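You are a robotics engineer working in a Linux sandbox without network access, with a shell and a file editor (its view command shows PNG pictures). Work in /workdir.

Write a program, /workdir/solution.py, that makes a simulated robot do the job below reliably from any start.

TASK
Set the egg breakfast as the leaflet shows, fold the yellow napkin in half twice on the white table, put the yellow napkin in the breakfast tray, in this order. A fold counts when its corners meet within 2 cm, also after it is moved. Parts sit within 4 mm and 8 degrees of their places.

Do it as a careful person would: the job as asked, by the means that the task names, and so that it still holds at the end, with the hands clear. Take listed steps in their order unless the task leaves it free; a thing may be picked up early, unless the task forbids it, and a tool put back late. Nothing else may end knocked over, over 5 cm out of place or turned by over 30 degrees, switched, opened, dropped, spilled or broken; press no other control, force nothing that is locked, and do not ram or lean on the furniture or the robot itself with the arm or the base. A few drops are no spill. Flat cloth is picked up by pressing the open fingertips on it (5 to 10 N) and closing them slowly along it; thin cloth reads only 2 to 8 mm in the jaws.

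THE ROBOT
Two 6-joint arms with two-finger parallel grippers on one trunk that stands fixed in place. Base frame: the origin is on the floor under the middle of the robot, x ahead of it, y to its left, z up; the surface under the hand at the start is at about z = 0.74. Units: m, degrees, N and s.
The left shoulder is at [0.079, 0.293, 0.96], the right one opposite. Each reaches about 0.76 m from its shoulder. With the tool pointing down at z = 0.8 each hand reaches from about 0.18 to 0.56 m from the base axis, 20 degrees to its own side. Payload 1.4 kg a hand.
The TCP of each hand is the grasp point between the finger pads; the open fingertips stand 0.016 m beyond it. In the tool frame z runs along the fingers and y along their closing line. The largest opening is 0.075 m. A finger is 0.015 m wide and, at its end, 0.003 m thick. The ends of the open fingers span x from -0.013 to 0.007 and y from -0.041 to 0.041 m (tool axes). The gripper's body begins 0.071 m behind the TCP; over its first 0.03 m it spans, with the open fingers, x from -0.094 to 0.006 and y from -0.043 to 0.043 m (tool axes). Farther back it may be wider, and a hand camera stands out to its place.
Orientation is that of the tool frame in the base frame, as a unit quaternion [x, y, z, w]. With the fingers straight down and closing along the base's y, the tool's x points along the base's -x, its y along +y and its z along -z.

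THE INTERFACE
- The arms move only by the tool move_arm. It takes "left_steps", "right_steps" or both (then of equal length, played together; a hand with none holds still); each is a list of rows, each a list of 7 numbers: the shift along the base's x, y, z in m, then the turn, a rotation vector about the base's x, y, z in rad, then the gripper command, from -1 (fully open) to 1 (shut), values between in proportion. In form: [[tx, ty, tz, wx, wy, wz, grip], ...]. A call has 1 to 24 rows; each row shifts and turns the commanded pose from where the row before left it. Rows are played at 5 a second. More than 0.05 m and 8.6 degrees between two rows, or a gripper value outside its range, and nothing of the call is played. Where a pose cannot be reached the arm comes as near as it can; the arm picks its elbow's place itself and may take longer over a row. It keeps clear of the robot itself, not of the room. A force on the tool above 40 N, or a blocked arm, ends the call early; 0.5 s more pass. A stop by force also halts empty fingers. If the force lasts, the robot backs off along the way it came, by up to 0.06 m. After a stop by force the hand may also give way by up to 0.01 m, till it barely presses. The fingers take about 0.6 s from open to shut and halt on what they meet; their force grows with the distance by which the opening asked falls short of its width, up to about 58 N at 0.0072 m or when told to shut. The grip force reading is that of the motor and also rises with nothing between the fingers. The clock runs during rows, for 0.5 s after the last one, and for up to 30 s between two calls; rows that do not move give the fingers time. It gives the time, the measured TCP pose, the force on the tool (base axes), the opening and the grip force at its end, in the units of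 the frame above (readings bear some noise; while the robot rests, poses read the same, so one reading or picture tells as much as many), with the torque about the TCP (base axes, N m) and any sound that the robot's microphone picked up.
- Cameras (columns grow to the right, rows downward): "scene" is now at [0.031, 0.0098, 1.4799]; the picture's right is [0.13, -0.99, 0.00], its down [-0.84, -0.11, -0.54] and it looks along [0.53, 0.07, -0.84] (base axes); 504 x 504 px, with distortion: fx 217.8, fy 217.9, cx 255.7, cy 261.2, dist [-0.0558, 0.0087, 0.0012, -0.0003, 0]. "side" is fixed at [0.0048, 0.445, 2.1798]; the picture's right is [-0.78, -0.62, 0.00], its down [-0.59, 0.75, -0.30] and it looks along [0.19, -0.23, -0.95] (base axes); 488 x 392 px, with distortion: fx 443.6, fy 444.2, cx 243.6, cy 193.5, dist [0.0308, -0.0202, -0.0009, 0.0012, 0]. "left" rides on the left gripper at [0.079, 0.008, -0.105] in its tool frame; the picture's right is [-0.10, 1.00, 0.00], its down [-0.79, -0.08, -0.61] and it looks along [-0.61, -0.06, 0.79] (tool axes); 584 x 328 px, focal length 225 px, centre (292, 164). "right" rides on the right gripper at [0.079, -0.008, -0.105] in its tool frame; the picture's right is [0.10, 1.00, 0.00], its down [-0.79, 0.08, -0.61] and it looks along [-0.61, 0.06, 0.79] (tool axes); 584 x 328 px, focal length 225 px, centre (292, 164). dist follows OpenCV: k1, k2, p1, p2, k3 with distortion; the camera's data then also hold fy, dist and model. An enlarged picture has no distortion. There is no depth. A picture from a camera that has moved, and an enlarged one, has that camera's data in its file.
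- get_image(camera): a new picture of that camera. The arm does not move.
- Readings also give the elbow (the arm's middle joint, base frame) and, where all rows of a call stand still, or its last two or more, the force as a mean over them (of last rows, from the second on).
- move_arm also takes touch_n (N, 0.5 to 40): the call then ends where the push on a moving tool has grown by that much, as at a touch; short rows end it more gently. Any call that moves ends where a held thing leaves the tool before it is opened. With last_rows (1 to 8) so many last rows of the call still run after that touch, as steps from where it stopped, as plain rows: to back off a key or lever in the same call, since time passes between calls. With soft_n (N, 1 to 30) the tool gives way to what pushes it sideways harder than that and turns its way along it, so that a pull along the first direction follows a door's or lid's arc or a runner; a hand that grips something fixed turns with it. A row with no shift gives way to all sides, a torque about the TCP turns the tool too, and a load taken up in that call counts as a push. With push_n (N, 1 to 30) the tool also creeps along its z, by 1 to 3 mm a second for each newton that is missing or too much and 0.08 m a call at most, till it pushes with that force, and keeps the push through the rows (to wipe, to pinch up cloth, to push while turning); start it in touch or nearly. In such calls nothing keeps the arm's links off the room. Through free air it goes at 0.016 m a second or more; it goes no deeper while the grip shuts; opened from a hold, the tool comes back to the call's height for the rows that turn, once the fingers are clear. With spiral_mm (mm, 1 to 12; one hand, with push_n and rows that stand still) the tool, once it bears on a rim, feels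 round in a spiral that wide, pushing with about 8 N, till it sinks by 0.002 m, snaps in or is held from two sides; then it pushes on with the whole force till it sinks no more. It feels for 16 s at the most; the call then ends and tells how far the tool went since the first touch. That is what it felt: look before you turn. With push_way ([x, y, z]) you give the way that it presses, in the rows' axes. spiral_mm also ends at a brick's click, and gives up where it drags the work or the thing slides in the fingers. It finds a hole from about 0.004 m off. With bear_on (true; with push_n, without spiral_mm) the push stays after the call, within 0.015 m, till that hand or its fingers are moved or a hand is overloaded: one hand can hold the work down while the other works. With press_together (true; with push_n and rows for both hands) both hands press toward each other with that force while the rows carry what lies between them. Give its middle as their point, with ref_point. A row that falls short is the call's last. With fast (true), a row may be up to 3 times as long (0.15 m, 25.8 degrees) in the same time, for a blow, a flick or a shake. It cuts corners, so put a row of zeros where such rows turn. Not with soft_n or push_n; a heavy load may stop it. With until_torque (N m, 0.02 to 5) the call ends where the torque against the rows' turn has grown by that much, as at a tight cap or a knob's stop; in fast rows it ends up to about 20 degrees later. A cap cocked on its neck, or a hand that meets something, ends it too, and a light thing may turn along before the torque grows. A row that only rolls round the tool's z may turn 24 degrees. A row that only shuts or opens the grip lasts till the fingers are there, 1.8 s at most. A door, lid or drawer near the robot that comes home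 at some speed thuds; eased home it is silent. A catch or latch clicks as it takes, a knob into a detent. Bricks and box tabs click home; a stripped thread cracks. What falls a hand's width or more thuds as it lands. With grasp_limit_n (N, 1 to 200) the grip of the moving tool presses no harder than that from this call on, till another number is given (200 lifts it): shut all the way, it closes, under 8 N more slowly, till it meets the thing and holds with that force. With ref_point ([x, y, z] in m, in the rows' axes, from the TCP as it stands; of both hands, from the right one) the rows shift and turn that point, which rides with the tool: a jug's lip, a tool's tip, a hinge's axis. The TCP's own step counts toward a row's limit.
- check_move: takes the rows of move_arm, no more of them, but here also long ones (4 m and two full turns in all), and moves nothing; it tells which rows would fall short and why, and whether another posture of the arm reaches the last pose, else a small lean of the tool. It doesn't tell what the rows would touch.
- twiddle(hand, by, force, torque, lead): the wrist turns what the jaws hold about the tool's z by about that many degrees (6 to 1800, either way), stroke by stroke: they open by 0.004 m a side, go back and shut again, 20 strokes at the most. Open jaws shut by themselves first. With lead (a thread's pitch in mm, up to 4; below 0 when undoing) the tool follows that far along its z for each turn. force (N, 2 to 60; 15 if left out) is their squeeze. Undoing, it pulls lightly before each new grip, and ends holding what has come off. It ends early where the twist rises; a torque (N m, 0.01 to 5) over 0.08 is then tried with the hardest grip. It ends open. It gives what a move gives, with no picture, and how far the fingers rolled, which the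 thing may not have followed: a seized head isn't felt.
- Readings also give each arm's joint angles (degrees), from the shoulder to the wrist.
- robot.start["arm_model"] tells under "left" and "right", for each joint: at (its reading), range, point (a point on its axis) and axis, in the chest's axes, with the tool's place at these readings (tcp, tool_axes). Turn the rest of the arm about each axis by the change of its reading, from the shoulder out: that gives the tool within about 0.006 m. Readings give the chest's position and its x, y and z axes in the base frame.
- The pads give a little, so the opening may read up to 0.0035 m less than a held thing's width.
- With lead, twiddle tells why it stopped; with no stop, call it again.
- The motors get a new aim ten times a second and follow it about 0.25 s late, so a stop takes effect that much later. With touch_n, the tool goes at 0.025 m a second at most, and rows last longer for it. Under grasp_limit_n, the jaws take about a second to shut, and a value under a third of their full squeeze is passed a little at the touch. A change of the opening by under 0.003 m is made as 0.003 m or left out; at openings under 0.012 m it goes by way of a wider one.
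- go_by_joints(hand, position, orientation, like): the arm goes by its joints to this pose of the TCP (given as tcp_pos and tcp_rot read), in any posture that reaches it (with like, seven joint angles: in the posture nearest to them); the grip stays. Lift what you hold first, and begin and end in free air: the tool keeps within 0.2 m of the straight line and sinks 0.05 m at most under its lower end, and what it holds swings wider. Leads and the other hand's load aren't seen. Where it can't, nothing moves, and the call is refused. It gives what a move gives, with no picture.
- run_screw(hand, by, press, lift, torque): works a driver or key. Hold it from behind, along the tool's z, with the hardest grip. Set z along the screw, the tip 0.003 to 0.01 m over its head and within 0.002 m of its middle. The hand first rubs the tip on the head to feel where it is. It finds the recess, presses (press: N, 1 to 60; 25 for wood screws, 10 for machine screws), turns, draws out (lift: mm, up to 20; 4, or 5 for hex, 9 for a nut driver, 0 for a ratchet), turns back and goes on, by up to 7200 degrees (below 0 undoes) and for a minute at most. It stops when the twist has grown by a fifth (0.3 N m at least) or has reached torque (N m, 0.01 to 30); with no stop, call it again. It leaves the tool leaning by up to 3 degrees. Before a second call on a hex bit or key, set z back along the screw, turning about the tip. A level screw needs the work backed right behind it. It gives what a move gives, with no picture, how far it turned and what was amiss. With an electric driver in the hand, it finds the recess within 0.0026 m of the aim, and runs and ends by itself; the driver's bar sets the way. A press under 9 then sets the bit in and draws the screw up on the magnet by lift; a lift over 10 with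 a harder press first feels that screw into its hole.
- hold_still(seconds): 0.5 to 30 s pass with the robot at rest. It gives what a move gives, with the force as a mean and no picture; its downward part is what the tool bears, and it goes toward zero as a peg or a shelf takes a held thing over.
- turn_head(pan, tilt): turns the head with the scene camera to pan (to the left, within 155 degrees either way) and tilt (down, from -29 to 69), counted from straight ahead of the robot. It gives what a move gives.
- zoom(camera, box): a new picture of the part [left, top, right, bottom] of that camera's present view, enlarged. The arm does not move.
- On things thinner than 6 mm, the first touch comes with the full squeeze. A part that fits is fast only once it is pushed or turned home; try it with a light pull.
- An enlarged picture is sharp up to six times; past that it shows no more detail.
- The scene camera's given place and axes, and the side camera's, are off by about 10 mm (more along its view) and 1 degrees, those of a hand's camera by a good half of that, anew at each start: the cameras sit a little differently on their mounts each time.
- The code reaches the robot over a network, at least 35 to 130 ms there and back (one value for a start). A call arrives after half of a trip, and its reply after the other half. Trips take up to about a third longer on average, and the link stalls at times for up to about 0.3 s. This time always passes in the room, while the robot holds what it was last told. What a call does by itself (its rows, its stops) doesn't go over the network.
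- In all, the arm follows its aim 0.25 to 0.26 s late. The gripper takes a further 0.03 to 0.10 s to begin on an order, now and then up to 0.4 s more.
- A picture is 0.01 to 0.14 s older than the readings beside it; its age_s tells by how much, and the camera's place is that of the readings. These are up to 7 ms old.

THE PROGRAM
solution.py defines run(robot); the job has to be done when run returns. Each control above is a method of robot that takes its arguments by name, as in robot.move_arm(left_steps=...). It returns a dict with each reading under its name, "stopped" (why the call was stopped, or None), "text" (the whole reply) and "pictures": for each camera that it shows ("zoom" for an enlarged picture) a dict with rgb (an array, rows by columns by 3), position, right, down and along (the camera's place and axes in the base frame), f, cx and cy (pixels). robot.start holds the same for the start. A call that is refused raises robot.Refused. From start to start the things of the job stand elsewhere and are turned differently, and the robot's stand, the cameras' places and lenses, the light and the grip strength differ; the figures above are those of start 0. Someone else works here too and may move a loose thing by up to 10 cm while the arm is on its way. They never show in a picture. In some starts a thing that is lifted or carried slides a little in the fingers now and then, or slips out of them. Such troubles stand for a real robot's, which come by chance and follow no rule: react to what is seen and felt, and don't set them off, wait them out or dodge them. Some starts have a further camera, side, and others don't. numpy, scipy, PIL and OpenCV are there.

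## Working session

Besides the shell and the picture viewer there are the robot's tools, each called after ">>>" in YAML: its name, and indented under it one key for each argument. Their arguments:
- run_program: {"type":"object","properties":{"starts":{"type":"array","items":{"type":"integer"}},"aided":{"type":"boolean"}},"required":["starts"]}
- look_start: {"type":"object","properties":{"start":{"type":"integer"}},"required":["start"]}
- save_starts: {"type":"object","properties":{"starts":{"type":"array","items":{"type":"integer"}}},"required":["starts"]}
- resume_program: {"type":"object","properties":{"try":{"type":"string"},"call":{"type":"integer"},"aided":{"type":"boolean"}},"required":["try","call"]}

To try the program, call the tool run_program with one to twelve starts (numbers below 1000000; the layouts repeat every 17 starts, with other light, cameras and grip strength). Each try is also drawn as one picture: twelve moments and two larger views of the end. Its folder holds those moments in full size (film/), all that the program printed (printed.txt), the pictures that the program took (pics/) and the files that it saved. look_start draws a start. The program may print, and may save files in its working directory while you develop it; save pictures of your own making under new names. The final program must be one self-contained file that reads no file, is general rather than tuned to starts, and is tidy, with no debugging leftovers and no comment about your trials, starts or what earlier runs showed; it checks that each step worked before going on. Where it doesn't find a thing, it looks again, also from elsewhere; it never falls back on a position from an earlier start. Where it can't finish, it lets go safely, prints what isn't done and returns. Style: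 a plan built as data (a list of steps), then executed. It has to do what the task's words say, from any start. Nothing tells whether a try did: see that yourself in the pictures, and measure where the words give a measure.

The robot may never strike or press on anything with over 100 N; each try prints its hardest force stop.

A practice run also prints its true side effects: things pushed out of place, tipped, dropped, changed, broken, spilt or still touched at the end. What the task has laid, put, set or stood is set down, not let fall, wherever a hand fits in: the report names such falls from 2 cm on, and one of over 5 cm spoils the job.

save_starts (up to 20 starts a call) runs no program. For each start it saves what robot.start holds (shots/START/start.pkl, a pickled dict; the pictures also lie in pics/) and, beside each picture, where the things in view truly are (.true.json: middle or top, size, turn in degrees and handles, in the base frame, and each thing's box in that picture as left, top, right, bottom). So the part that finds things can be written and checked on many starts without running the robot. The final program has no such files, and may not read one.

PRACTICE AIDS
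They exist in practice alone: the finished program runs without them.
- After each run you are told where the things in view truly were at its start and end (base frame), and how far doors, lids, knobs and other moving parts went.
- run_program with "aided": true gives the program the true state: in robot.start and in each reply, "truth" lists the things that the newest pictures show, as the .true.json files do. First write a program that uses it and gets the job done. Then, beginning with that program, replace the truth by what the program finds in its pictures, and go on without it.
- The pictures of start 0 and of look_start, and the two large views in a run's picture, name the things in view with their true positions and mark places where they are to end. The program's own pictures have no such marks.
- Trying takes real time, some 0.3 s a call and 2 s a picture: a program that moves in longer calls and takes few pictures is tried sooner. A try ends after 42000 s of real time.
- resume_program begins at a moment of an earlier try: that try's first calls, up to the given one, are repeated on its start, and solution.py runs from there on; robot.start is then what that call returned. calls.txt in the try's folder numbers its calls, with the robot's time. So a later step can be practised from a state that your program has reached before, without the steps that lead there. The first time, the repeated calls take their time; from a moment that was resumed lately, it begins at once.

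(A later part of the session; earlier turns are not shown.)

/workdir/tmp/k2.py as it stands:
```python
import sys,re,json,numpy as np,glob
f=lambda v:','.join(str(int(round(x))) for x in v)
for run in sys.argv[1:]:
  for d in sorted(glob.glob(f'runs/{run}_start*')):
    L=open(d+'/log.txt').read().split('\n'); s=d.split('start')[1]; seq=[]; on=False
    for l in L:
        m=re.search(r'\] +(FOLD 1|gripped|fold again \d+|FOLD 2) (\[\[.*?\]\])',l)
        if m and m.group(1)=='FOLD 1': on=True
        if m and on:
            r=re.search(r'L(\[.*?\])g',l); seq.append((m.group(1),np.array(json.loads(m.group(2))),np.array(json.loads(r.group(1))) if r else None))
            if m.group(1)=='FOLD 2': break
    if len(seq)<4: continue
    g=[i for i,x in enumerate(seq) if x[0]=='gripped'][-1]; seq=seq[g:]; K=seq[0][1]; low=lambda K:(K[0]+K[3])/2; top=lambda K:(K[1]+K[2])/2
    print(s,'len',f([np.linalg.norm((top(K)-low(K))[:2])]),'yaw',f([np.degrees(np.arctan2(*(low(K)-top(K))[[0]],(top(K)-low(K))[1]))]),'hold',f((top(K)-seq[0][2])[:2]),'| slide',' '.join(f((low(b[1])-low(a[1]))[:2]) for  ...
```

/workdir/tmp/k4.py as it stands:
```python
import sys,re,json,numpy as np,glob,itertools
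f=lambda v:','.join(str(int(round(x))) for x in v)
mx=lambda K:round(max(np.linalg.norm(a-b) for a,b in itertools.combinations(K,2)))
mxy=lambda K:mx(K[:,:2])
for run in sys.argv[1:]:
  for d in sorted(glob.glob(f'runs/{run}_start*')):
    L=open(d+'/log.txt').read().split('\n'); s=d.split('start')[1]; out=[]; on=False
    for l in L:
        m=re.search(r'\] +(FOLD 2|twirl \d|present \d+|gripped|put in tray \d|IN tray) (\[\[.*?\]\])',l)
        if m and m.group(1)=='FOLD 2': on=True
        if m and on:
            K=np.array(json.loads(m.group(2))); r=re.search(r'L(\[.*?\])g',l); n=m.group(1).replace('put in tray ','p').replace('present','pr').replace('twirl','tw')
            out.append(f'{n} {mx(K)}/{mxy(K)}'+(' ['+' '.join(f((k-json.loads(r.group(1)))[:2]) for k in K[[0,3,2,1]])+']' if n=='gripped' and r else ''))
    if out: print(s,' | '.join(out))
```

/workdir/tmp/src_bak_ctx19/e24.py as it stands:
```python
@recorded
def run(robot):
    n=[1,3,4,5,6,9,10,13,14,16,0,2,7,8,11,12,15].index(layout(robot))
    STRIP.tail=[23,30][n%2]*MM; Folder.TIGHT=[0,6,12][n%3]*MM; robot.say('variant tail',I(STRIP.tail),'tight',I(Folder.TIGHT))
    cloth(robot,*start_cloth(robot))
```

```bash
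cd /workdir && cat src/p9a_napkin_sight.py src/p9b_hands.py && cat src/x_parts.py && cat src/e23.py && cat build.sh
```

```text
# ---------------------------------------------------------------- seeing the napkin and the table's edges

class Outline:
    """The napkin's silhouette in a picture, laid on the level plane at some height over the table.

    Its points are `open` where nothing borders on them that might hide more of the napkin.
    """

    def __init__(self, picture, white, height):
        mask = (is_yellow(picture.channels - white) & (picture.blocked == 0)).astype(np.uint8)
        mask = cv2.morphologyEx(mask, cv2.MORPH_OPEN, np.ones((2, 2)))
        mask = cv2.morphologyEx(mask, cv2.MORPH_CLOSE, np.ones((9, 9)))
        contours = cv2.findContours(mask, cv2.RETR_EXTERNAL, cv2.CHAIN_APPROX_NONE)[0]
        least = 150 + 0.05 * max(map(cv2.contourArea, contours), default=0)
        contours = [contour[:, 0] for contour in contours if cv2.contourArea(contour) > least]
        if not contours:
            raise Trouble('the napkin is not to be seen')
        self.picture, self.pixels = picture, np.vstack(contours) - 0.5
        self.points = picture.onto(self.pixels, TABLE + height)
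        self.open = picture.shows(self.pixels[:, None] + 4 * np.array([[1, 0], [0, 1], [-1, 0], [0, -1]]), 0).all(1)

    def around(self, point, reach):
        return np.linalg.norm(self.points[:, :2] - point[:2], axis=1) < reach

    def outermost(self, among, way):
        """The point, among some, that lies farthest in a direction."""
        index = np.where(among, self.points @ way, -np.inf).argmax()
        if not (among & self.open)[index]:
            raise Trouble("the napkin's hem is not to be seen")
        return self.points[index]

    def corner(self, near, ways, reach):
        """The corner that bounds all layers in two directions, within reach of where it is expected."""
        tip = self.outermost(self.around(near, reach), sum(ways))
        offsets = self.points[self.around(tip, 14 * MM)] - tip
        if (offsets @ sum(ways)).max() > 0:
            raise Trouble("the napkin's corner is not where it should be")
        return tip + sum((offsets @ way).max() * way for way in ways)

    def hem_end(self, corner, way, outward):
        """Where the hem ends that runs from a corner about that way, judged by as much of it as is seen."""
        points, along = [corner], unit(way)
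        for share in np.arange(0.3, 1, 0.08):
            offsets = self.points - corner - share * way
            with suppress(Trouble):
                points.append(self.outermost((np.abs(offsets @ along) < 6 * MM) & (np.abs(offsets @ outward) < 0.06 * share + 0.01), outward))
        offsets = np.array(points[-5:]) - corner
        return corner + way + outward * (np.polyval(np.polyfit(offsets @ along, offsets @ outward, 1), norm(way)) if len(points) > 2 else 0)

    def square(self, yaw=0.0):
        """The corners of a rectangular outline, anticlockwise from the one on the far right when facing about yaw."""
        (x, y), _, angle = cv2.minAreaRect(self.points[:, :2].astype(np.float32))
        yaw += wrap(4 * (angle * DEG - yaw)) / 4
        ways = [level(yaw + k * np.pi / 2) for k in range(-1, 4)]
        return np.array([self.corner(np.array([x, y]), pair, 1.0) for pair in zip(ways, ways[1:])])

    def in_tool(self, T, depth):
        """The outline in the frame of a tool at T, laid on the plane that lies so far along the fingers."""
        eye = apply(inv(T), self.picture.eye)
        rays = np.c_[(self.pixels - self.picture.centre) / self.picture.f, np.ones(len(self.pixels))]
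        rays = rays @ (inv(T) @ self.picture.pose)[:3, :3].T
        return eye + rays * (depth - eye[2]) / rays[:, 2:]


def sides(corners):
    """The ways along a rectangle's near hem to the left and along its left hem away from the robot, at full length."""
    return (corners[1] + corners[2] - corners[0] - corners[3]) / 2, (corners[0] + corners[1] - corners[2] - corners[3]) / 2


def table_edge(picture, white, start, way, along):
    """How far along `way` the white table ends, looking from the line that runs `along` from a point on it."""
    steps = np.arange(-0.02, 0.25, 0.5 * MM)
    points = lattice(start + np.linspace(0, 1, 80)[:, None] * along, steps[:, None] * way)
    pixels = picture.project(points).reshape(80, -1, 2)
    tint = cv2.GaussianBlur(sample(picture.channels, pixels) - white, (0, 0), 2)
    drop = (tint[:, :-8, 0] - tint[:, 8:, 0]) * picture.shows(pixels[:, 8:]) * (tint[:, :-8, 1] < 0.3) * (tint[:, 8:, 1] < 0.4)
    drop = np.clip(drop, -0.4, 0.4).mean(0)
    begin = np.argmax(drop >= min(0.12, drop.max()))
    return float(start @ way + steps[4 + begin + drop[begin:begin + 16].argmax()])


# ---------------------------------------------------------------- moves for handling cloth

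END = np.array([1, 0, 16]) * MM
END_CORNERS = np.array([[6, 0, 16], [-5, 0, 16], [-13, 0, 8]]) * MM


def flat(v):
    return np.asarray(v) * [1, 1, 0]


def on_table(point, height=0.0):
    return flat(point) + (TABLE + height) * Z


def fingertips(T):
    return apply(T, END)


def slanted(yaw, pitch, roll=-90):
    """A tool rotation that points to a heading and that far below level, by default with one finger over the other (degrees)."""
    return pointing(yaw * DEG, (90 - pitch) * DEG) @ rot(roll * DEG * Z)


def opened(T, opening):
    """The pose in which the lower finger stays where it is at T when the shut hand opens."""
    return shifted(T, np.sign(T[2, 1]) * T[:3, 1] * opening / 2)


def leading(T, gap, normal):
    """The fingertips' corner that first meets a face with this normal; at an upright face, that of the lower finger."""
    corners = lattice(END_CORNERS, np.outer([gap / 2, gap / 2 + 3 * MM, -gap / 2, -gap / 2 - 3 * MM], Y))
    if normal[2] == 0:
        corners = corners[apply(T, corners)[:, 2] < fingertips(T)[2]]
    return corners[(apply(T, corners) @ normal).argmin()]


def against(T, gap, normal, offset):
    """The pose, shifted along the normal, in which the fingertips just meet the plane with that normal and offset."""
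    return shifted(T, (offset - apply(T, leading(T, gap, normal)) @ normal) * normal)


def through(keys, speed):
    """For each arm a path that eases its fingertips through its key poses, in step with the other's."""
    tips = {arm: [T @ pose(END) for T in poses] for arm, poses in keys.items()}
    lengths = np.max([[max(norm((B - A)[:3, 3]), 0.14 * norm(rotvec(B @ inv(A)))) for A, B in zip(poses, poses[1:])]
                      for poses in tips.values()], axis=0)
    marks = np.r_[0, np.cumsum(lengths + 1e-6)]
    places = np.interp(eased(marks[-1], speed) * marks[-1], marks, np.arange(len(marks))) * (1 - 1e-9)
    return {arm: [blend(poses[int(u)], poses[int(u) + 1], u % 1) @ pose(-END) for u in places] for arm, poses in tips.items()}


class Hands:
    """Moves of the fingertips, in which the wrists give way as far as reach and room demand."""
    TURNS = np.array([v for v in lattice(*(np.outer([0, 1, -1], axis) for axis in (X, Y, Z))) if 0 < np.abs(v).sum() < 3])

    def __init__(self, cell):
        self.cell, self.body = cell, cell.body

    def crowding(self, arm, T, opening=4 * MM, others=(), room=8 * MM):
        """The cost of a pose for coming near the joints' limits, the robot's body, the things or the other arm."""
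        lacks = [(7 * DEG - arm.margin(T)) / (1.5 * DEG), (12 * MM - arm.guard(T)) / (3 * MM),
                 (room - self.cell.clearance(arm, T, opening, touching=True)) / (2 * MM),
                 (35 * MM - self.cell.apart({**dict(others), arm: T}, opening)) / (8 * MM)]
        return (np.maximum(lacks, 0) ** 2).sum()

    def posture(self, arm, point, wish, leeway=(15, 15, 15), also=(), start=None, **needs):
        """The pose with the fingertips at a point that keeps nearest to a wished rotation.

        The leeway is in degrees about the tool's axes.  The pose has to be possible `also` when shifted by some offsets.
        """
        def cost(x):
            T = held_at(point, wish @ rot(x), END)
            return ((x / np.radians(leeway)) ** 2).sum() + sum(self.crowding(arm, shifted(T, by), **needs) for by in (0, *also))

        starts = [np.zeros(3)] + ([] if start is None else [rotvec(wish.T @ start[:3, :3])])
        best, x = min(((cost(x), x) for x in starts), key=first)
        turns, step = unit(self.TURNS), 12 * DEG
        while step > DEG and best > 0:
            for k, turn in enumerate(turns):
                value = cost(x + step * turn)
                if value < best - 1e-3:
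                    best, x, turns = value, x + step * turn, np.roll(turns, -k, 0)
                    break
            else:
                step /= 2
        return held_at(point, wish @ rot(x), END)

    def glide(self, keys, speed, rest=0, opening=4 * MM):
        """Takes fingertips through keys, each of which gives some arms a point, a wished rotation and its leeway."""
        poses = {arm: [arm.target] for arm in keys[0]}
        for key in keys:
            for arm, wanted in key.items():
                latest = {other: path[-1] for other, path in poses.items()}
                poses[arm].append(self.posture(arm, *wanted, start=latest[arm], others=latest, opening=opening))
        if self.body.move(through(poses, speed), rest=rest, free=False)['stopped']:
            raise Trouble('a hand has met something')

    def draw(self, ways, speed=0.05):
        """Takes each of some hands through offsets from where it is, without turning it."""
        keys = [{arm: (fingertips(arm.target) + by, arm.target[:3, :3]) for arm, by in zip(ways, offsets)}
                for offsets in zip(*ways.values())]
        self.glide(keys, speed, opening=max(arm.opening for arm in ways))

    def open(self, arms, opening):
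        """Opens hands by raising the upper finger."""
        self.body.move({arm: [opened(arm.target, share * opening) for share in (0.5, 1, 1)] for arm in arms},
                       {arm: [opening] for arm in arms}, free=False)

    def touch(self, arm, T, normal, offset, force=5, margin=0.0):
        """Feels, near the pose T and from a margin before it, for a face of the table.  Returns the tool's spot that meets it."""
        T, push, share = against(T, arm.opening, normal, offset), -force * normal, 0
        for depth in np.arange(MM - margin, 20 * MM, 8 * MM):
            path = arm.line(shifted(T, -depth * normal), 0.035)
            shares = [share] * len(path) + ([1, 1] if share else [0.33, 0.66, 1, 1, 1])
            self.body.move({arm: path}, rest=len(shares) - len(path), free=False, pushes=np.outer(shares, push))
            unhindered, share = arm.true(arm.goal + arm.give(arm.goal, push), arm.errors), 1
            if (fingertips(arm.pose) - fingertips(unhindered)) @ normal > 4.5 * MM:
                return leading(arm.pose, arm.opening, normal)
        raise Trouble('the table is not to be felt')

    def stroke(self, arm, keys, force):
        """Presses the shut fingertips on cloth and slides them through key poses.  Returns how far they have gone."""
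        height, low = fingertips(keys[0])[2], shifted(keys[0], 0.025 * Z)
        self.cell.travel({arm: shifted(low, 0.04 * Z)}, {arm: 0})
        self.body.move({arm: arm.line(low, 0.07)}, rest=1)
        self.body.settle({arm: low}, 1.5 * MM, 2)
        self.cell.belief.feel(arm, self.touch(arm, keys[0], Z, height), Z, height)
        start = fingertips(arm.pose)
        path = [against(shifted(T, start - fingertips(keys[0])), 0, Z, height) for T in through({arm: keys}, 0.06)[arm]]
        steps = flat(np.diff([start, *map(fingertips, path)], axis=0))
        pushes = force * (0.25 * steps / np.maximum(np.linalg.norm(steps, axis=1, keepdims=True), MM) - Z)
        self.body.move({arm: path}, rest=2, free=False, pushes=pushes)
        end = fingertips(arm.pose)
        top = self.posture(arm, end + 0.055 * Z, keys[-1][:3, :3])
        self.body.move({arm: [held_at(end + 0.055 * share * Z, blend(keys[-1], top, share ** 2)[:3, :3], END)
                              for share in (0.02, 0.08, 0.2, 0.45, 0.8, 1)]}, free=False)
        return flat(end - start)

    def drag(self, arm, points, wish, leeway, force):
        """Draws cloth along with the shut fingers, through points on its top.  Returns how far they have gone."""
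        needs = dict(also=[0.06 * Z + 0.012 * unit(flat(points[-1] - arm.base))], room=12 * MM)
        start = self.posture(arm, points[0], wish, leeway, **needs)
        end = self.posture(arm, points[-1], start[:3, :3], **needs)
        start = self.posture(arm, points[0], end[:3, :3], **needs)
        points = [*points[:-1], points[-1] + 2 * MM * unit(points[-1] - points[-2])]
        keys = [held_at(point, blend(start, end, k / (len(points) - 1))[:3, :3], END) for k, point in enumerate(points)]
        return self.stroke(arm, keys, force)

    def wheel(self, arm, point, pivot, angle):
        """Turns cloth about a pivot, with the shut fingers pressed on a point of its top and turning along."""
        shares, options = np.linspace(0, 1, 7), []
        points = [np.minimum(pivot + rot(share * angle * Z) @ (point - pivot), [2, self.cell.left - 0.03, 2]) for share in shares]
        for swing in (0, 15, -15, 30):
            middle = heading(points[3] - arm.base) + swing * DEG
            keys = [self.posture(arm, point, pointing(middle + (share - 0.5) * angle), (8, 25, 1), [0.05 * Z], room=12 * MM)
                    for point, share in zip(points, shares)]
            options.append((sum(self.crowding(arm, T, room=12 * MM) + 3 * (1 + T[2, 2]) for T in keys), keys))
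            if options[-1][0] < 2:
                break
        self.stroke(arm, min(options, key=first)[1], 4.5)
def ring(k): return Seat(pose([TRAY.RINGS[k][0],TRAY.RING_Y,6*MM]),RING,7*MM)
def bowl(k): return Seat(pose([TRAY.RINGS[k][0],TRAY.RING_Y,32.3*MM]),BOWL,19*MM)
def job(egg=14):
    return [Part('egg cup',CUP,30,ring(0)),Part('egg cup',CUP,30,ring(3)),Part('salt shaker',SALT,30,ring(1)),Part('pepper shaker',PEPPER,30,ring(2)),
      Part('brown boiled egg',BROWN_EGG,egg,bowl(0)),Part('white boiled egg',WHITE_EGG,egg,bowl(3)),Part('wooden egg spoon',SPOON,25,Seat(pose([0,.0788,.016]),SLOT))]
def nearest_truth(robot,part):
    return min(robot.truth[part.name],key=lambda t:norm(np.array(t['centre'])-part.middle))
def tilt_of(T): return np.arccos(np.clip(T[2,2],-1,1))/DEG
def versus(robot,c,part):
    """estimate and truth in the tray frame"""
    if part.pose is None: return 'none'
    t=nearest_truth(robot,part); tr=apply(inv(true_pose(robot.truth['breakfast tray'][0])),t['centre']); es=apply(inv(c.belief.tray),part.middle)
    return f"err{mm(es-tr).tolist()} tilt {tilt_of(part.pose):.0f}/{t['tilt']}"
def in_seat(robot,part):
    goal=apply(true_pose(robot.truth['breakfast tray'][0])@part.seat.pose,part.shape.middle); t=min(robot.truth[part.name],key=lambda t:norm(np.array(t['centre'])-goal))
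    return mm((np.array(t['centre'])-goal)@true_pose(robot.truth['breakfast tray'][0])[:3,:3]).tolist(),t['tilt'],round(wrap((t['yaw']-robot.truth['breakfast tray'][0]['yaw'])*DEG)/DEG)
def spy(robot,c,S):
    robot.data=[]; look=c.belief.look; R=c.body.right; S.fits=[]; S.label=''
    def keep(*k):
        p=look(*k); robot.data.append(dict(call=len(robot.log)-1,label=S.label,camera=p.pose,tool=R.pose,gap=R.gap,tray=c.belief.tray,parts=[(q.name,q.pose,q.placed) for q in S.parts],truth=dict(robot.truth),hand=bool(k) and k[0] is not None,load0=R.load and R.load.pose,anchor=S.anchor,
          arms={a.side:(a.pose,a.gap) for a in c.body.arms},side=k[0].side if k and k[0] is not None else 'scene')); return p
    c.belief.look=keep; g=globals(); lk=g['likelier']
    def lk1(f,a,b):
        def f1(x): r=f(x); S.fits.append(r); return r
        S.fits=[]; r=lk(f1,a,b); S.fits=S.fits[-2:] if len(S.fits)<=2 else [S.fits[0],S.fits[-1]]; return r
    seek0=g['seek']
    def seek1(*a,**k):
        f=seek0(*a,**k)
        if S.label.startswith(('inspect','check')): S.fits.append(f)
        return f
    g['seek']=seek1; g['likelier']=lk1; see=c.belief.see_tray
    def see1(*a): S.trayfit=see(*a); return S.trayfit
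    c.belief.see_tray=see1
    def wrap_(name):
        f=getattr(S,name)
        def h(part,*a,**k):
            S.fits=[]; S.trayfit=None; S.label=name+' '+part.name; n=len(robot.data)
            try: return f(part,*a,**k)
            finally:
                if len(robot.data)>n: robot.data[-1].update(result=part.pose,load=R.load and R.load.pose,part=part.name,fit=S.fits[-1].pose if S.fits else None,traypose=S.trayfit and S.trayfit.pose,after=c.belief.tray)
                more=''
                if name=='sight' and part.pose is not None and R.load:
                    sh,tu=part.shape.miss(part.pose,c.belief.tray@part.seat.pose); more=f'off{mm(-sh@c.belief.tray[:3,:3]).tolist()} {norm(tu)/DEG:.0f}d held{mm(apply(R.load.pose,part.shape.waist)).tolist()} true{in_seat(robot,part)[0]}'
                if name=='follow' and part.pose is not None: more=f'tool{mm(apply(inv(R.pose),apply(part.pose,part.shape.waist))).tolist()}'
                robot.say(' ',name,[round(x.support,2) for x in S.fits],'T%.2f'%S.trayfit.support if S.trayfit else '',versus(robot,c,part),more)
        setattr(S,name,h)
    for n in ('inspect','follow','sight','check'): wrap_(n)
    def note(name):
        f=getattr(S,name)
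        def h(part,*a,**k):
            if name=='attempt':
                if time.time()-robot.t0>getattr(robot.__dict__.get('cap'),'real',1e9): raise KeyboardInterrupt
                robot.say('==',part.name)
            try: r=f(part,*a,**k)
            except Trouble as e:
                if name in ('attempt',): robot.say('TROUBLE',e,in_seat(robot,part))
                raise
            if name=='pick': robot.say('picked gap',mm(R.gap),'tilt',round(tilt_of(R.pose@pose(rotation=rot(np.pi*X)))),'q',(R.q/DEG).round().astype(int).tolist(),'place q',(R.joints(r[0])/DEG).round().astype(int).tolist(),'' if r[1] else 'VIA')
            elif name=='attempt': robot.say('RESULT',part.name,part.sits,*in_seat(robot,part),'tray',robot.truth['breakfast tray'][0]['centre'][:2])
            return r
        setattr(S,name,h)
    for n in ('pick','attempt'): note(n)
    ins=S.insert; jd=S.judge
    def insert(part,aim,bias):
        h=ins(part,aim,bias); robot.say('  insert',mm(bias),'high',mm(h),*in_seat(robot,part)); return h
    def judge(part,pics):
        v=jd(part,pics); robot.say('  judge',part.name[:6],round(v,2),(motion(inv(c.belief.tray@part.seat.pose)@part.pose,part.shape.middle)*[1e3,1e3,1e3,57,57,57]).round(1).tolist(),*in_seat(robot,part)); return v
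    S.insert=insert; S.judge=judge
    survey0=S.survey
    def survey():
        S.label='survey'; survey0()
        robot.say('survey',len(S.views),[None if p.pose is None else 'S' if p.sits else (int(1e3*norm(np.array(nearest_truth(robot,p)['centre'])-p.middle)),int(tilt_of(p.pose))) for p in S.parts])
    S.survey=survey
def true_part(t,shape): return held_at(np.array(t['centre']),rot(t['yaw']*DEG*Z)@rot(t['tilt']*DEG*Y),shape.middle)
VIEWS=[(0,10,0,.42),(35,10,-15,.38),(-30,25,10,.34)]
@recorded
def run(robot):
    c=Cell(robot); L,R=c.body.arms; S=Setter(c,job()); spy(robot,c,S); b=c.belief; robot.cap=36*60
    c.park(L,R); c.find_tray(); T=true_pose(robot.truth['breakfast tray'][0]); robot.say('tray',mm(motion(b.tray@inv(T),T[:3,3])))
    S.survey()
    robot.say('calib',c.calibrate(R,VIEWS),'tray',mm(motion(b.tray@inv(T),T[:3,3])))
    S.survey()
    try:
        for part in S.parts:
            try: S.set(part)
            except Trouble as e: robot.say('FAILED',e)
        S.review()
    except KeyboardInterrupt: pass
    robot.say('END',[in_seat(robot,p)[:2] for p in S.parts])
#!/bin/bash
cd /workdir
if [ -z "$1" ]; then cat src/p[0-9]*.py > solution.py; else cat src/p[0-9]*.py src/dev.py "$@" > solution.py; fi
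python3 - <<'P'
import ast,collections
t=ast.parse(open('solution.py').read()); n=collections.Counter()
for s in t.body:
    if isinstance(s,(ast.FunctionDef,ast.ClassDef)): n[s.name]+=1
    elif isinstance(s,ast.Assign):
        for x in s.targets:
            for y in ast.walk(x):
                if isinstance(y,ast.Name) and isinstance(y.ctx,ast.Store): n[y.id]+=1
print('duplicates:',[k for k,v in n.items() if v>1])
P
wc -l solution.py
```

```bash
cd /workdir && cat src/e24.py && cat src/p7_cell.py && sed -n 380,513p src/p8_parts.py
```

```text
@recorded
def run(robot):
    n=[1,3,4,5,6,9,10,13,14,16,0,2,7,8,11,12,15].index(layout(robot))
    Folder.DEPTH=[11,14][n%2]*MM; robot.say('variant depth',I(Folder.DEPTH))
    cloth(robot,*start_cloth(robot))

# ---------------------------------------------------------------- the work cell

SAFE = TABLE + 0.14


class Thing:
    """A shape at a pose."""

    def __init__(self, shape, T):
        self.shape, self.pose = shape, T

    @property
    def middle(self):
        return apply(self.pose, self.shape.middle)

    @property
    def surface(self):
        return apply(self.pose, self.shape.surface)

    def distance(self, points):
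        return self.shape.distance(apply(inv(self.pose), points))


class Cell:
    """The robot together with what it knows of itself and of the tray."""

    def __init__(self, robot):
        self.body = Body(robot)
        self.belief = Belief(self.body)
        self.backdrop, self.whites = Thing(Backdrop(), None), {}
        self.things = [self.backdrop]
        self.near, self.left = 0.0, 1.0

    def clearance(self, arm, T, opening, without=(), touching=False, loaded=True, litter=0.0):
        """How far an arm with its tool at T stays from the tray, the things, and the table with `litter` that high on it.

        With `loaded`, what the hand holds counts too.  With `touching`, the fingers may touch the table and the tray's floor.
        """
        centres, radii = arm.spheres(T, opening)
        if arm.load and loaded:
            points = apply(T, arm.load.surface[::2])
            centres, radii = np.vstack([points, centres]), np.r_[np.zeros(len(points)), radii]
        wall, floor = TRAY.distances(apply(inv(self.belief.tray), centres))
        floor = np.minimum(floor, outside(centres, [self.near, -2, 0], [2, self.left, TABLE + litter]))
        if touching:
            floor[-2 * len(arm.FINGER):] = 1
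        gaps = [wall, floor] + [thing.distance(centres) for thing in self.things
                                if thing.pose is not None and thing not in without]
        return float((np.min(gaps, axis=0) - radii).min())

    def apart(self, poses, opening=OPEN):
        """How far the arms stay from each other; one with no pose given stays where it is."""
        (a, ra), (b, rb) = (arm.spheres(poses[arm] if arm in poses else arm.target, opening) for arm in self.body.arms)
        return float((np.linalg.norm(a[:, None] - b, axis=2) - ra[:, None] - rb).min())

    def travel(self, targets, openings=None, speed=0.18):
        """Swings tools to their targets, as high as it takes to pass all else."""
        paths = {}
        for arm, T in targets.items():
            if arm.margin(T) < 0:
                raise Trouble(f'the {arm.side} arm cannot reach there')

            def room(P):
                return min(self.clearance(arm, P, OPEN), arm.guard(P), self.apart({arm: P}))

            wanted = min(30 * MM, room(arm.target) - MM, room(T) - MM)
            options = [arm.sweep(T, speed, rise * DEG) for rise in (0, 6, 13, 22, 35)]
            paths[arm] = max(options, key=lambda path: min(wanted, *map(room, path)))
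        return self.body.move(paths, openings and {arm: [opening] for arm, opening in openings.items()}, rest=1)

    def park(self, *arms):
        """Swings arms to the sides, out of the scene camera's view of the table."""
        rests = {arm: np.radians([72 * arm.sign, 14, 82, 80, 0, 0]) for arm in arms}
        away = {arm: arm.forward(q) for arm, q in rests.items() if np.abs(arm.q - q).max() > 10 * DEG}
        if away:
            self.travel(away, speed=0.22)

    def find_tray(self):
        """Finds the tray anywhere on the table, with the head turned if need be."""
        belief = self.belief
        for pan in (None, 0, -25, 25):
            if pan is not None:
                self.body.turn_head(pan, 57)
            whole = belief.look(None, box(0.22, 0.72, -0.6, 0.45))
            self.whites['scene'], guess = whole.white(), tray_guess(whole)
            if guess is None:
                continue
            picture = self.tray_picture(guess)
            guess = Fit(TRAY, [picture], guess, spread(10 * MM, np.array([0.5, 0.5, 4]) * DEG), 12 * MM).pose
            both = [Fit(TRAY, [picture], guess @ pose(rotation=rot(turn * Z)), spread(2 * MM, DEG), 3 * MM)
                    for turn in (0, np.pi)]
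            belief.put_tray(max(both, key=lambda fit: fit.support).pose, 20 * MM)
            if belief.see_tray(None, [picture], 8 * MM, search=True, least=0.5):
                self.backdrop.pose = pose(belief.tray[:3, 3] + (TRAY.HALF[1] + 5 * MM) * X)
                return
        raise Trouble('the breakfast tray is not to be seen')

    def tray_picture(self, T):
        return self.belief.look(None, apply(T, box(-0.145, 0.145, -0.2, 0.2, 0, 0.02)))

    def tray_view(self, arm, turn, tilt, lean, distance):
        """A reachable pose, clear of the table, from which the hand's camera has the tray in view."""
        centre = self.belief.tray[:3, 3]
        outward = unit((centre - arm.base) * [1, 1, 0])
        R = pointing(heading(outward) + turn * DEG, tilt * DEG, lean * DEG)
        position = centre - R @ (arm.mount[:3, 3] + distance * unit([-0.35, 0, 1]))
        position[2] = max(position[2], SAFE)
        for back in np.arange(0, 0.4, 0.02):
            T = pose(position - back * outward, R)
            if arm.margin(T) > 4 * DEG:
                return T
        return None

    def calibrate(self, arm, views):
        body, belief, good = self.body, self.belief, 0
        for view in views:
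            T = self.tray_view(arm, *view)
            if T is None:
                continue
            self.travel({arm: T})
            picture = belief.look(arm)
            self.whites.setdefault(arm.side, picture.white())
            belief.see_fingers(arm, picture)
            fit = belief.see_tray(arm, [picture], 15 * MM if good else 40 * MM, search=True)
            good += fit is not None
        return good
    def raised(self, T, by):
        """A pose that much higher, drawn back as far as it takes to stay in reach."""
        back = unit((self.arm.base - T[:3, 3]) * [1, 1, 0])
        options = [shifted(T, by * Z + step * back) for step in np.arange(0, 0.05, 0.01)]
        return next((U for U in options if self.arm.margin(U) > 2 * DEG), T)

    def withdraw(self):
        """Lifts the hand clear of the things if it is down among them."""
        arm = self.arm
        if arm.target[2, 3] < SAFE - 0.03:
            self.body.move({arm: arm.line(self.raised(arm.target, SAFE - 0.02 - arm.target[2, 3]), 0.1)})

    def carry(self, part, T):
        """Carries the part to the tool pose T, no higher than it takes to pass all else."""
        arm, routes = self.arm, []
        for height in (0.05, 0.07, 0.09, 0.11, 0.13):
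            lifts = [max(TABLE + height - apply(U, arm.load.surface)[:, 2].min(), least)
                     for U, least in ((arm.target, 0.025), (T, 0.008))]
            start, end = self.raised(arm.target, lifts[0]), self.raised(T, lifts[1])
            swing = [self.raised(U, max(0, min(start[2, 3], end[2, 3]) - U[2, 3])) for U in arm.sweep(end, 0.14, start=start)]
            room = min(min(self.cell.clearance(arm, U, part.shape.width, [part], litter=0.012), arm.guard(U) + 12 * MM) for U in swing)
            routes.append((room, arm.line(start, 0.07) + swing + arm.line(T, 0.08, end)))
            if room > 24 * MM:
                break
        self.body.move({arm: max(routes, key=first)[1]}, rest=1)

    def seated(self, part, aim):
        """The tool's pose that takes the part from where it was just seen to an aim."""
        shift, turn = part.shape.miss(part.pose, self.belief.tray @ aim)
        return nudge(np.r_[shift, turn], apply(part.pose, part.shape.waist * (part.shape is SPOON))) @ self.arm.pose

    def bring(self, part, T):
        """Carries the part over its seat, where the tool is to have the pose T, and returns the part's aim."""
        goal, _ = min(self.seatings(part), key=lambda way: norm(part.shape.miss(T @ self.arm.load.pose, way[0])[1]) / DEG + way[1] / 10)
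        aim = inv(self.belief.tray) @ goal
        self.carry(part, shifted(self.staged(part, self.site(part), part.seat.route.stages[0])[0] @ T, 11 * MM * Z))
        self.sight(part)
        return aim

    def insert(self, part, aim, bias):
        """Lines the part up while the hand's camera watches it and the seat, then takes it along the seat's route.

        The route is shifted towards the guiding wall by the bias.  Returns how far the part has stayed above the aim.
        """
        arm, stages, site = self.arm, part.seat.route.stages, self.site(part)
        start, _ = self.staged(part, site, stages[0])
        for k in range(4):
            self.body.adjust(arm, start @ self.seated(part, aim))
            self.sight(part)
            miss = motion(start @ self.seated(part, aim) @ inv(arm.pose), part.pose[:3, 3])
            if norm(miss[:3] * [1, 1, 0.5]) < (3 + 0.5 * k) * MM and norm(miss[3:]) < 3 * DEG:
                break
        home, path, pushes = shifted(self.seated(part, aim), bias * self.wall(part, site)), [arm.pose], [np.zeros(3)]
        for stage in stages[1:]:
            (offset, push), shares = self.staged(part, self.site(part), stage), np.arange(1, stage[0] + 1) / stage[0]
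            path += [blend(path[-1], offset @ home, share) for share in shares]
            pushes += [pushes[-1] + share * (push - pushes[-1]) for share in shares]
        arm.goal, seen = arm.q, inv(arm.pose) @ part.pose
        self.body.move({arm: path[1:]}, pushes=pushes[1:], free=False)
        self.belief.loosen_tray(1.5 * MM)
        return -part.shape.miss(arm.pose @ seen, self.belief.tray @ aim)[0][2]

    def place(self, part, T):
        """Puts the part in its seat, lets go and looks at the result."""
        arm, aim = self.arm, self.bring(part, T)
        if self.rating(part, self.seated(part, aim), self.site(part), True) == np.inf:
            _, T = self.reach(part, inv(arm.load.pose), self.seatings(part), True)
            if T is None:
                raise Trouble(f'the {part.name} lies badly in the fingers')
            aim = self.bring(part, T)
        for bias, height in part.seat.route.tries:
            if self.insert(part, aim, bias) < height:
                self.let_go()
                return self.check(part)
            self.body.adjust(arm, shifted(arm.pose, 20 * MM * Z), free=False)
            self.sight(part)
        raise Trouble(f'the {part.name} does not go into its place')

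    def lay(self, part, T):
        """Puts the part down on a flat spot, with the tool at T."""
        self.carry(part, shifted(T, 12 * MM * Z))
        self.body.adjust(self.arm, T, speed=0.02, free=False)
        self.let_go()
        part.pose = None

    def let_go(self):
        """Eases off the arm, opens the fingers and draws back."""
        arm = self.arm
        arm.goal, arm.way = arm.q, np.zeros(6)
        self.body.move({arm: [arm.pose] * 4}, {arm: np.linspace(arm.gap, arm.gap + 11 * MM, 5)[[0, 1, 2, 4]]}, free=False)
        arm.load, arm.goal = None, arm.q
        up = shifted(arm.pose, 0.012 * Z)
        away = hover(arm.pose) if arm.margin(hover(arm.pose)) > 0 else self.raised(up, 0.02)
        self.body.move({arm: arm.line(up, 0.04) + arm.line(away, 0.07, up)}, rest=1, free=False)

    def give_up(self, part):
        """Frees the hand after a trouble: what it still holds is put back where it was taken."""
        with suppress(Trouble):
            if self.arm.load and self.holds(part):
                T, floor = self.origin
                self.lay(part, shifted(T, (floor - apply(T, self.arm.load.surface)[:, 2].min()) * Z))
        if self.arm.opening == 0:
            self.let_go()
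        part.pose, part.placed, part.sits = None, False, False

    def attempt(self, part):
        """Brings a part one grip nearer to its seat."""
        if part.pose is None:
            self.survey()
        if part.pose is None:
            raise Trouble(f'the {part.name} is not to be seen')
        T, seating = self.pick(part)
        (self.place if seating else self.lay)(part, T)

    def set(self, part):
        """Brings a part into its seat, whatever way it lies."""
        for _ in range(9):
            try:
                self.attempt(part)
            except Trouble:
                self.give_up(part)
            if part.sits:
                return
        raise Trouble(f'the {part.name} is not in its place')

    def review(self):
        """Looks from the head whether the parts still sit; the eggs stand for their cups."""
        picture = self.overview()
        for part in self.parts:
            if part.sits and part.shape is not CUP:
                try:
                    part.sits = self.judge(part, [self.veiled(picture, part)]) < 1
                except Trouble:
                    self.give_up(part)
```

```bash
cd /workdir && python3 tmp/k3.py 031; python3 tmp/k2.py 031; python3 tmp/k4.py 031; cat tmp/k3.py | head -30
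```

```text
171  depth 11
    both: 3-R -2,-37,-19 | hang 0: 3-R -11,-32,-2 | f0: K0 423,120,1 3-R -6,-36,-4 | f1: K0 417 3-R -4,-41,-1 R-0 41,43,74 | f2: K0 417 3-R -1,-39,5 R-0 29,39,47 | f3: K0 417 3-R 2,-37,7 R-0 24,43,18 | r0: K0 414 3-0 13,3,9
172  depth 14
    both: 3-R -8,-30,-19 | hang 0: 3-R -19,-26,-3 | f0: K0 391,0,0 3-R -18,-27,-6 | f1: K0 407 3-R -16,-32,-2 R-0 15,24,72 | f2: K0 407 3-R -15,-32,-2 R-0 20,30,44 | f3: K0 407 3-R -13,-33,2 R-0 16,33,18 | r0: K0 408 3-0 -16,5,2
173  depth 14
    both: 3-R 0,-32,-17 | hang 0: 3-R -11,-29,-8 | f0: K0 403,80,0 3-R -7,-32,-6 | f1: K0 401 3-R -4,-35,-2 R-0 46,30,76 | f2: K0 401 3-R -2,-35,0 R-0 31,33,48 | f3: K0 401 3-R 2,-33,4 R-0 26,35,19 | r0: K0 400 3-0 15,0,3
174  depth 11
    both: 3-R -22,-34,-15 | hang 0: 3-R -26,-27,0 | f0: K0 408,80,0 3-R -24,-29,-1 | f1: K0 407 3-R -23,-31,1 R-0 47,26,72 | f2: K0 407 3-R -22,-31,6 R-0 31,28,44 | f3: K0 404 3-R -16,-32,12 R-0 27,30,17 | r0: K0 403 3-0 -7,6,0
175  depth 14
    both: 3-R -13,-35,-20 | hang 0: 3-R -17,-36,-7 | f0: K0 372,29,0 3-R -13,-36,-6 | f1: K0 376 3-R -7,-38,8 R-0 42,34,72 | f2: K0 376 3-R -7,-39,8 R-0 28,35,44 | f3: K0 378 3-R -5,-38,10 R-0 22,36,18 | r0: K0 377 3-0 0,3,10
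176  depth 11
    both: 3-R -14,-32,-26 | hang 0: 3-R -16,-38,-4 | f0: K0 383,-20,0 3-R -14,-38,-2 | f1: K0 390 3-R -12,-40,0 R-0 38,40,76 | f2: K0 390 3-R -14,-40,0 R-0 30,38,49 | f3: K0 391 3-R -8,-40,7 R-0 24,39,18 | r0: K0 391 3-0 2,1,1
178  depth 14
    both: 3-R -14,-34,-21 | hang 0: 3-R -13,-35,-3 | f0: K0 415,116,0 3-R -15,-38,-3 | f1: K0 413 3-R -15,-38,2 R-0 43,39,72 | f2: K0 414 3-R -16,-37,3 R-0 23,32,44 | f3: K0 418 3-R -14,-37,5 R-0 16,35,18 | r0: K0 418 3-0 -8,1,2
179  depth 14
    both: 3-R -9,-39,-18 | hang 0: 3-R -26,-30,-5 | f0: K0 370,32,0 3-R -22,-30,-5 | f1: K0 370 3-R -22,-33,-1 R-0 45,29,71 | f2: K0 370 3-R -19,-35,3 R-0 32,32,46 | f3: K0 371 3-R -11,-34,13 R-0 26,33,17 | r0: K0 373 3-0 -5,5,5
180  depth 11
    both: 3-R -2,-35,-19 | hang 0: 3-R -13,-41,1 | f0: K0 385,-80,0 3-R -9,-39,2 | f1: K0 389 3-R -9,-40,2 R-0 42,38,72 | f2: K0 389 3-R -8,-40,4 R-0 24,38,47 | f3: K0 391 3-R -2,-41,10 R-0 16,39,19 | r0: K0 388 3-0 -12,9,4
183  depth 14
    both: 3-R -14,-36,-17 | hang 0: 3-R -24,-32,-1 | f0: K0 400,20,0 3-R -22,-30,-2 | f1: K0 399 3-R -23,-30,0 R-0 48,34,73 | f2: K0 398 3-R -23,-31,3 R-0 32,32,47 | f3: K0 397 3-R -15,-32,13 R-0 25,31,18 | r0: K0 396 3-0 0,4,1
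184  depth 11
    both: 3-R -20,-24,4 | hang 0: 3-R -33,-10,-2 | f0: K0 454,78,0 3-R -29,-9,1 | f1: K0 494 3-R -29,-10,7 R-0 0,54,75 | f2: K0 494 3-R -25,-14,11 R-0 -13,50,48 | f3: K0 494 3-R -23,-14,13 R-0 -18,50,20 | r0: K0 492 3-0 -59,39,0
186  depth 14
    both: 3-R -18,-39,-21 | hang 0: 3-R -29,-34,-6 | f0: K0 382,-72,0 3-R -28,-28,-10 | f1: K0 380 3-R -26,-31,-6 R-0 49,36,73 | f2: K0 380 3-R -26,-30,-1 R-0 26,39,45 | f3: K0 381 3-R -21,-35,4 R-0 23,38,18 | r0: K0 381 3-0 -4,5,0
171 len 347 yaw 4 hold -28,16 | slide 8,-11 0,0 1,-2 3,-8 0,-1 -1,0 | top-L -27,-13,-1 top-low -10,13,18 -9,8,8 -10,7,6
172 len 336 yaw 2 hold -20,16 | slide 6,-7 0,0 2,-1 0,-2 -6,-4 -2,2 | top-L -22,-6,-2 top-low 3,2,18 5,-1,10 4,0,7
173 len 347 yaw 1 hold -25,22 | slide 6,-10 0,0 0,0 0,-1 0,0 -1,0 | top-L -28,-11,2 top-low -11,4,18 -7,-1,8 -6,-2,4
174 len 346 yaw -2 hold -27,20 | slide 5,-7 0,0 0,-1 0,0 0,0 -6,-6 | top-L -30,-10,0 top-low -6,6,24 -8,1,8 -10,3,6
175 len 348 yaw -3 hold -22,20 | slide 5,-7 1,-1 0,0 4,-6 -7,-11 0,0 | top-L -24,-4,0 top-low -2,14,20 -2,8,16 -3,6,9
176 len 346 yaw 1 hold -24,15 | slide 10,-11 1,0 0,0 0,-2 0,0 -6,-4 | top-L -25,-6,-2 top-low 0,8,20 4,1,16 4,-1,1
178 len 349 yaw 2 hold -32,16 | slide 8,-12 0,-1 2,-2 6,-10 0,0 0,0 | top-L -34,-13,5 top-low -13,7,25 -18,1,2 -20,1,2
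179 len 352 yaw -3 hold -28,18 | slide 8,-10 0,0 0,0 0,-4 0,0 0,0 | top-L -32,-6,2 top-low -10,8,19 -6,1,8 -4,0,4
180 len 347 yaw -1 hold -28,14 | slide 4,-5 0,0 0,0 0,-1 0,0 -2,0 | top-L -30,-6,-2 top-low -10,6,18 -8,2,4 -8,2,2
183 len 347 yaw -3 hold -26,20 | slide 2,-2 0,-1 0,-2 1,-3 -7,-16 -2,-1 | top-L -22,1,-5 top-low 11,9,19 10,4,10 9,4,6
186 len 346 yaw -3 hold -20,13 | slide 11,-16 0,0 0,0 2,-5 -8,-25 -18,-12 | top-L -22,-2,-10 top-low 10,12,12 12,8,6 12,8,6
171 FOLD 2 24/24 | pr 2 23/23 | gripped 24/23 [-13,23 -23,7 -8,25 -6,19] | p0 25/24 | p1 24/23 | p2 24/23 | p3 19/19 | IN tray 18/17
172 FOLD 2 26/26 | pr 4 31/27 | gripped 24/24 [-18,5 -8,27 -22,7 -7,24] | p0 25/24 | p1 25/24 | p2 25/24 | p3 27/26 | IN tray 27/26
173 FOLD 2 18/18 | pr 3 19/16 | gripped 18/18 [-6,27 -16,12 -8,27 -10,28] | p0 18/18 | p1 18/17 | p2 18/17 | p3 16/14 | IN tray 15/15
174 FOLD 2 17/16 | pr 2 16/15 | pr 3 16/15 | gripped 16/16 [-16,10 -15,14 -8,24 -12,19] | p0 15/14 | p1 16/14 | p2 16/15 | p3 11/10 | IN tray 13/12
175 FOLD 2 16/13 | pr 3 28/14 | gripped 12/12 [-8,30 -12,26 -7,28 -1,30] | p0 11/11 | p1 11/11 | p2 11/11 | p3 14/13 | IN tray 14/14
176 FOLD 2 11/11 | pr 4 12/10 | gripped 10/10 [-9,28 -15,22 -15,20 -12,27] | p0 11/11 | p1 10/10 | p2 10/9 | p3 10/7 | IN tray 9/7
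178 FOLD 2 22/22 | pr 2 23/22 | gripped 27/26 [-14,7 -20,11 -8,32 -8,26] | p0 26/23 | p1 26/23 | p2 25/23 | p3 26/25 | IN tray 26/25
179 FOLD 2 11/8 | pr 2 17/8 | gripped 9/9 [-14,20 -15,23 -18,24 -9,25] | p0 10/9 | p1 10/9 | p2 9/9 | p3 15/14 | IN tray 18/12
180 FOLD 2 12/12 | pr 2 21/14 | gripped 17/16 [-15,12 -11,18 -12,22 -5,25] | p0 16/15 | p1 16/16 | p2 16/16 | p3 20/17 | IN tray 17/16
183 FOLD 2 16/14 | pr 2 23/16 | gripped 14/13 [-11,29 -14,29 -14,24 -8,17] | p0 15/11 | p1 15/11 | p2 14/11 | p3 22/21 | IN tray 22/21
186 FOLD 2 22/19 | pr 4 23/18 | gripped 17/16 [-12,26 -9,28 -14,17 -6,12] | p0 18/14 | p1 17/17 | p2 18/15 | p3 25/24 | IN tray 25/24
import sys,re,json,numpy as np
run=sys.argv[1]
import glob
for d in sorted(glob.glob(f'runs/{run}_start*')):
    L=open(d+'/log.txt').read().split('\n'); s=d.split('start')[1]
    var=[l.split('variant')[1] for l in L if 'variant' in l]
    out=[]
    for lab in ('both','hang 0','fold 0','fold 1','fold 2','fold 3','release 0','release 1','FOLD 1'):
        for l in L:
            m=re.search(r'\] +'+lab+r' (\[\[.*?\]\])',l)
            if m:
                K=np.array(json.loads(m.group(1))); r=re.search(r'R(\[.*?\])g',l); R=np.array(json.loads(r.group(1))) if r else None
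                f=lambda v:','.join(map(str,v))
                if lab in('both','hang 0'): out.append(f'{lab}: 3-R {f(K[3]-R)}' if R is not None else lab)
                elif lab=='fold 0': out.append(f'f0: K0 {f(K[0])} 3-R {f(K[3]-R)}')
                elif lab in('release 0',): out.append(f'{lab[0]}{lab[-1]}: K0 {K[0][0]} 3-0 {f(K[3]-K[0])}')
                elif lab in('release 1','FOLD 1'): pass
                else: out.append(f'{lab[0]}{lab[-1]}: K0 {K[0][0]} 3-R {f(K[3]-R)} R-0 {f(R-K[0])}')
                break
    print(s,*var); print('   ',' | '.join(out))
```

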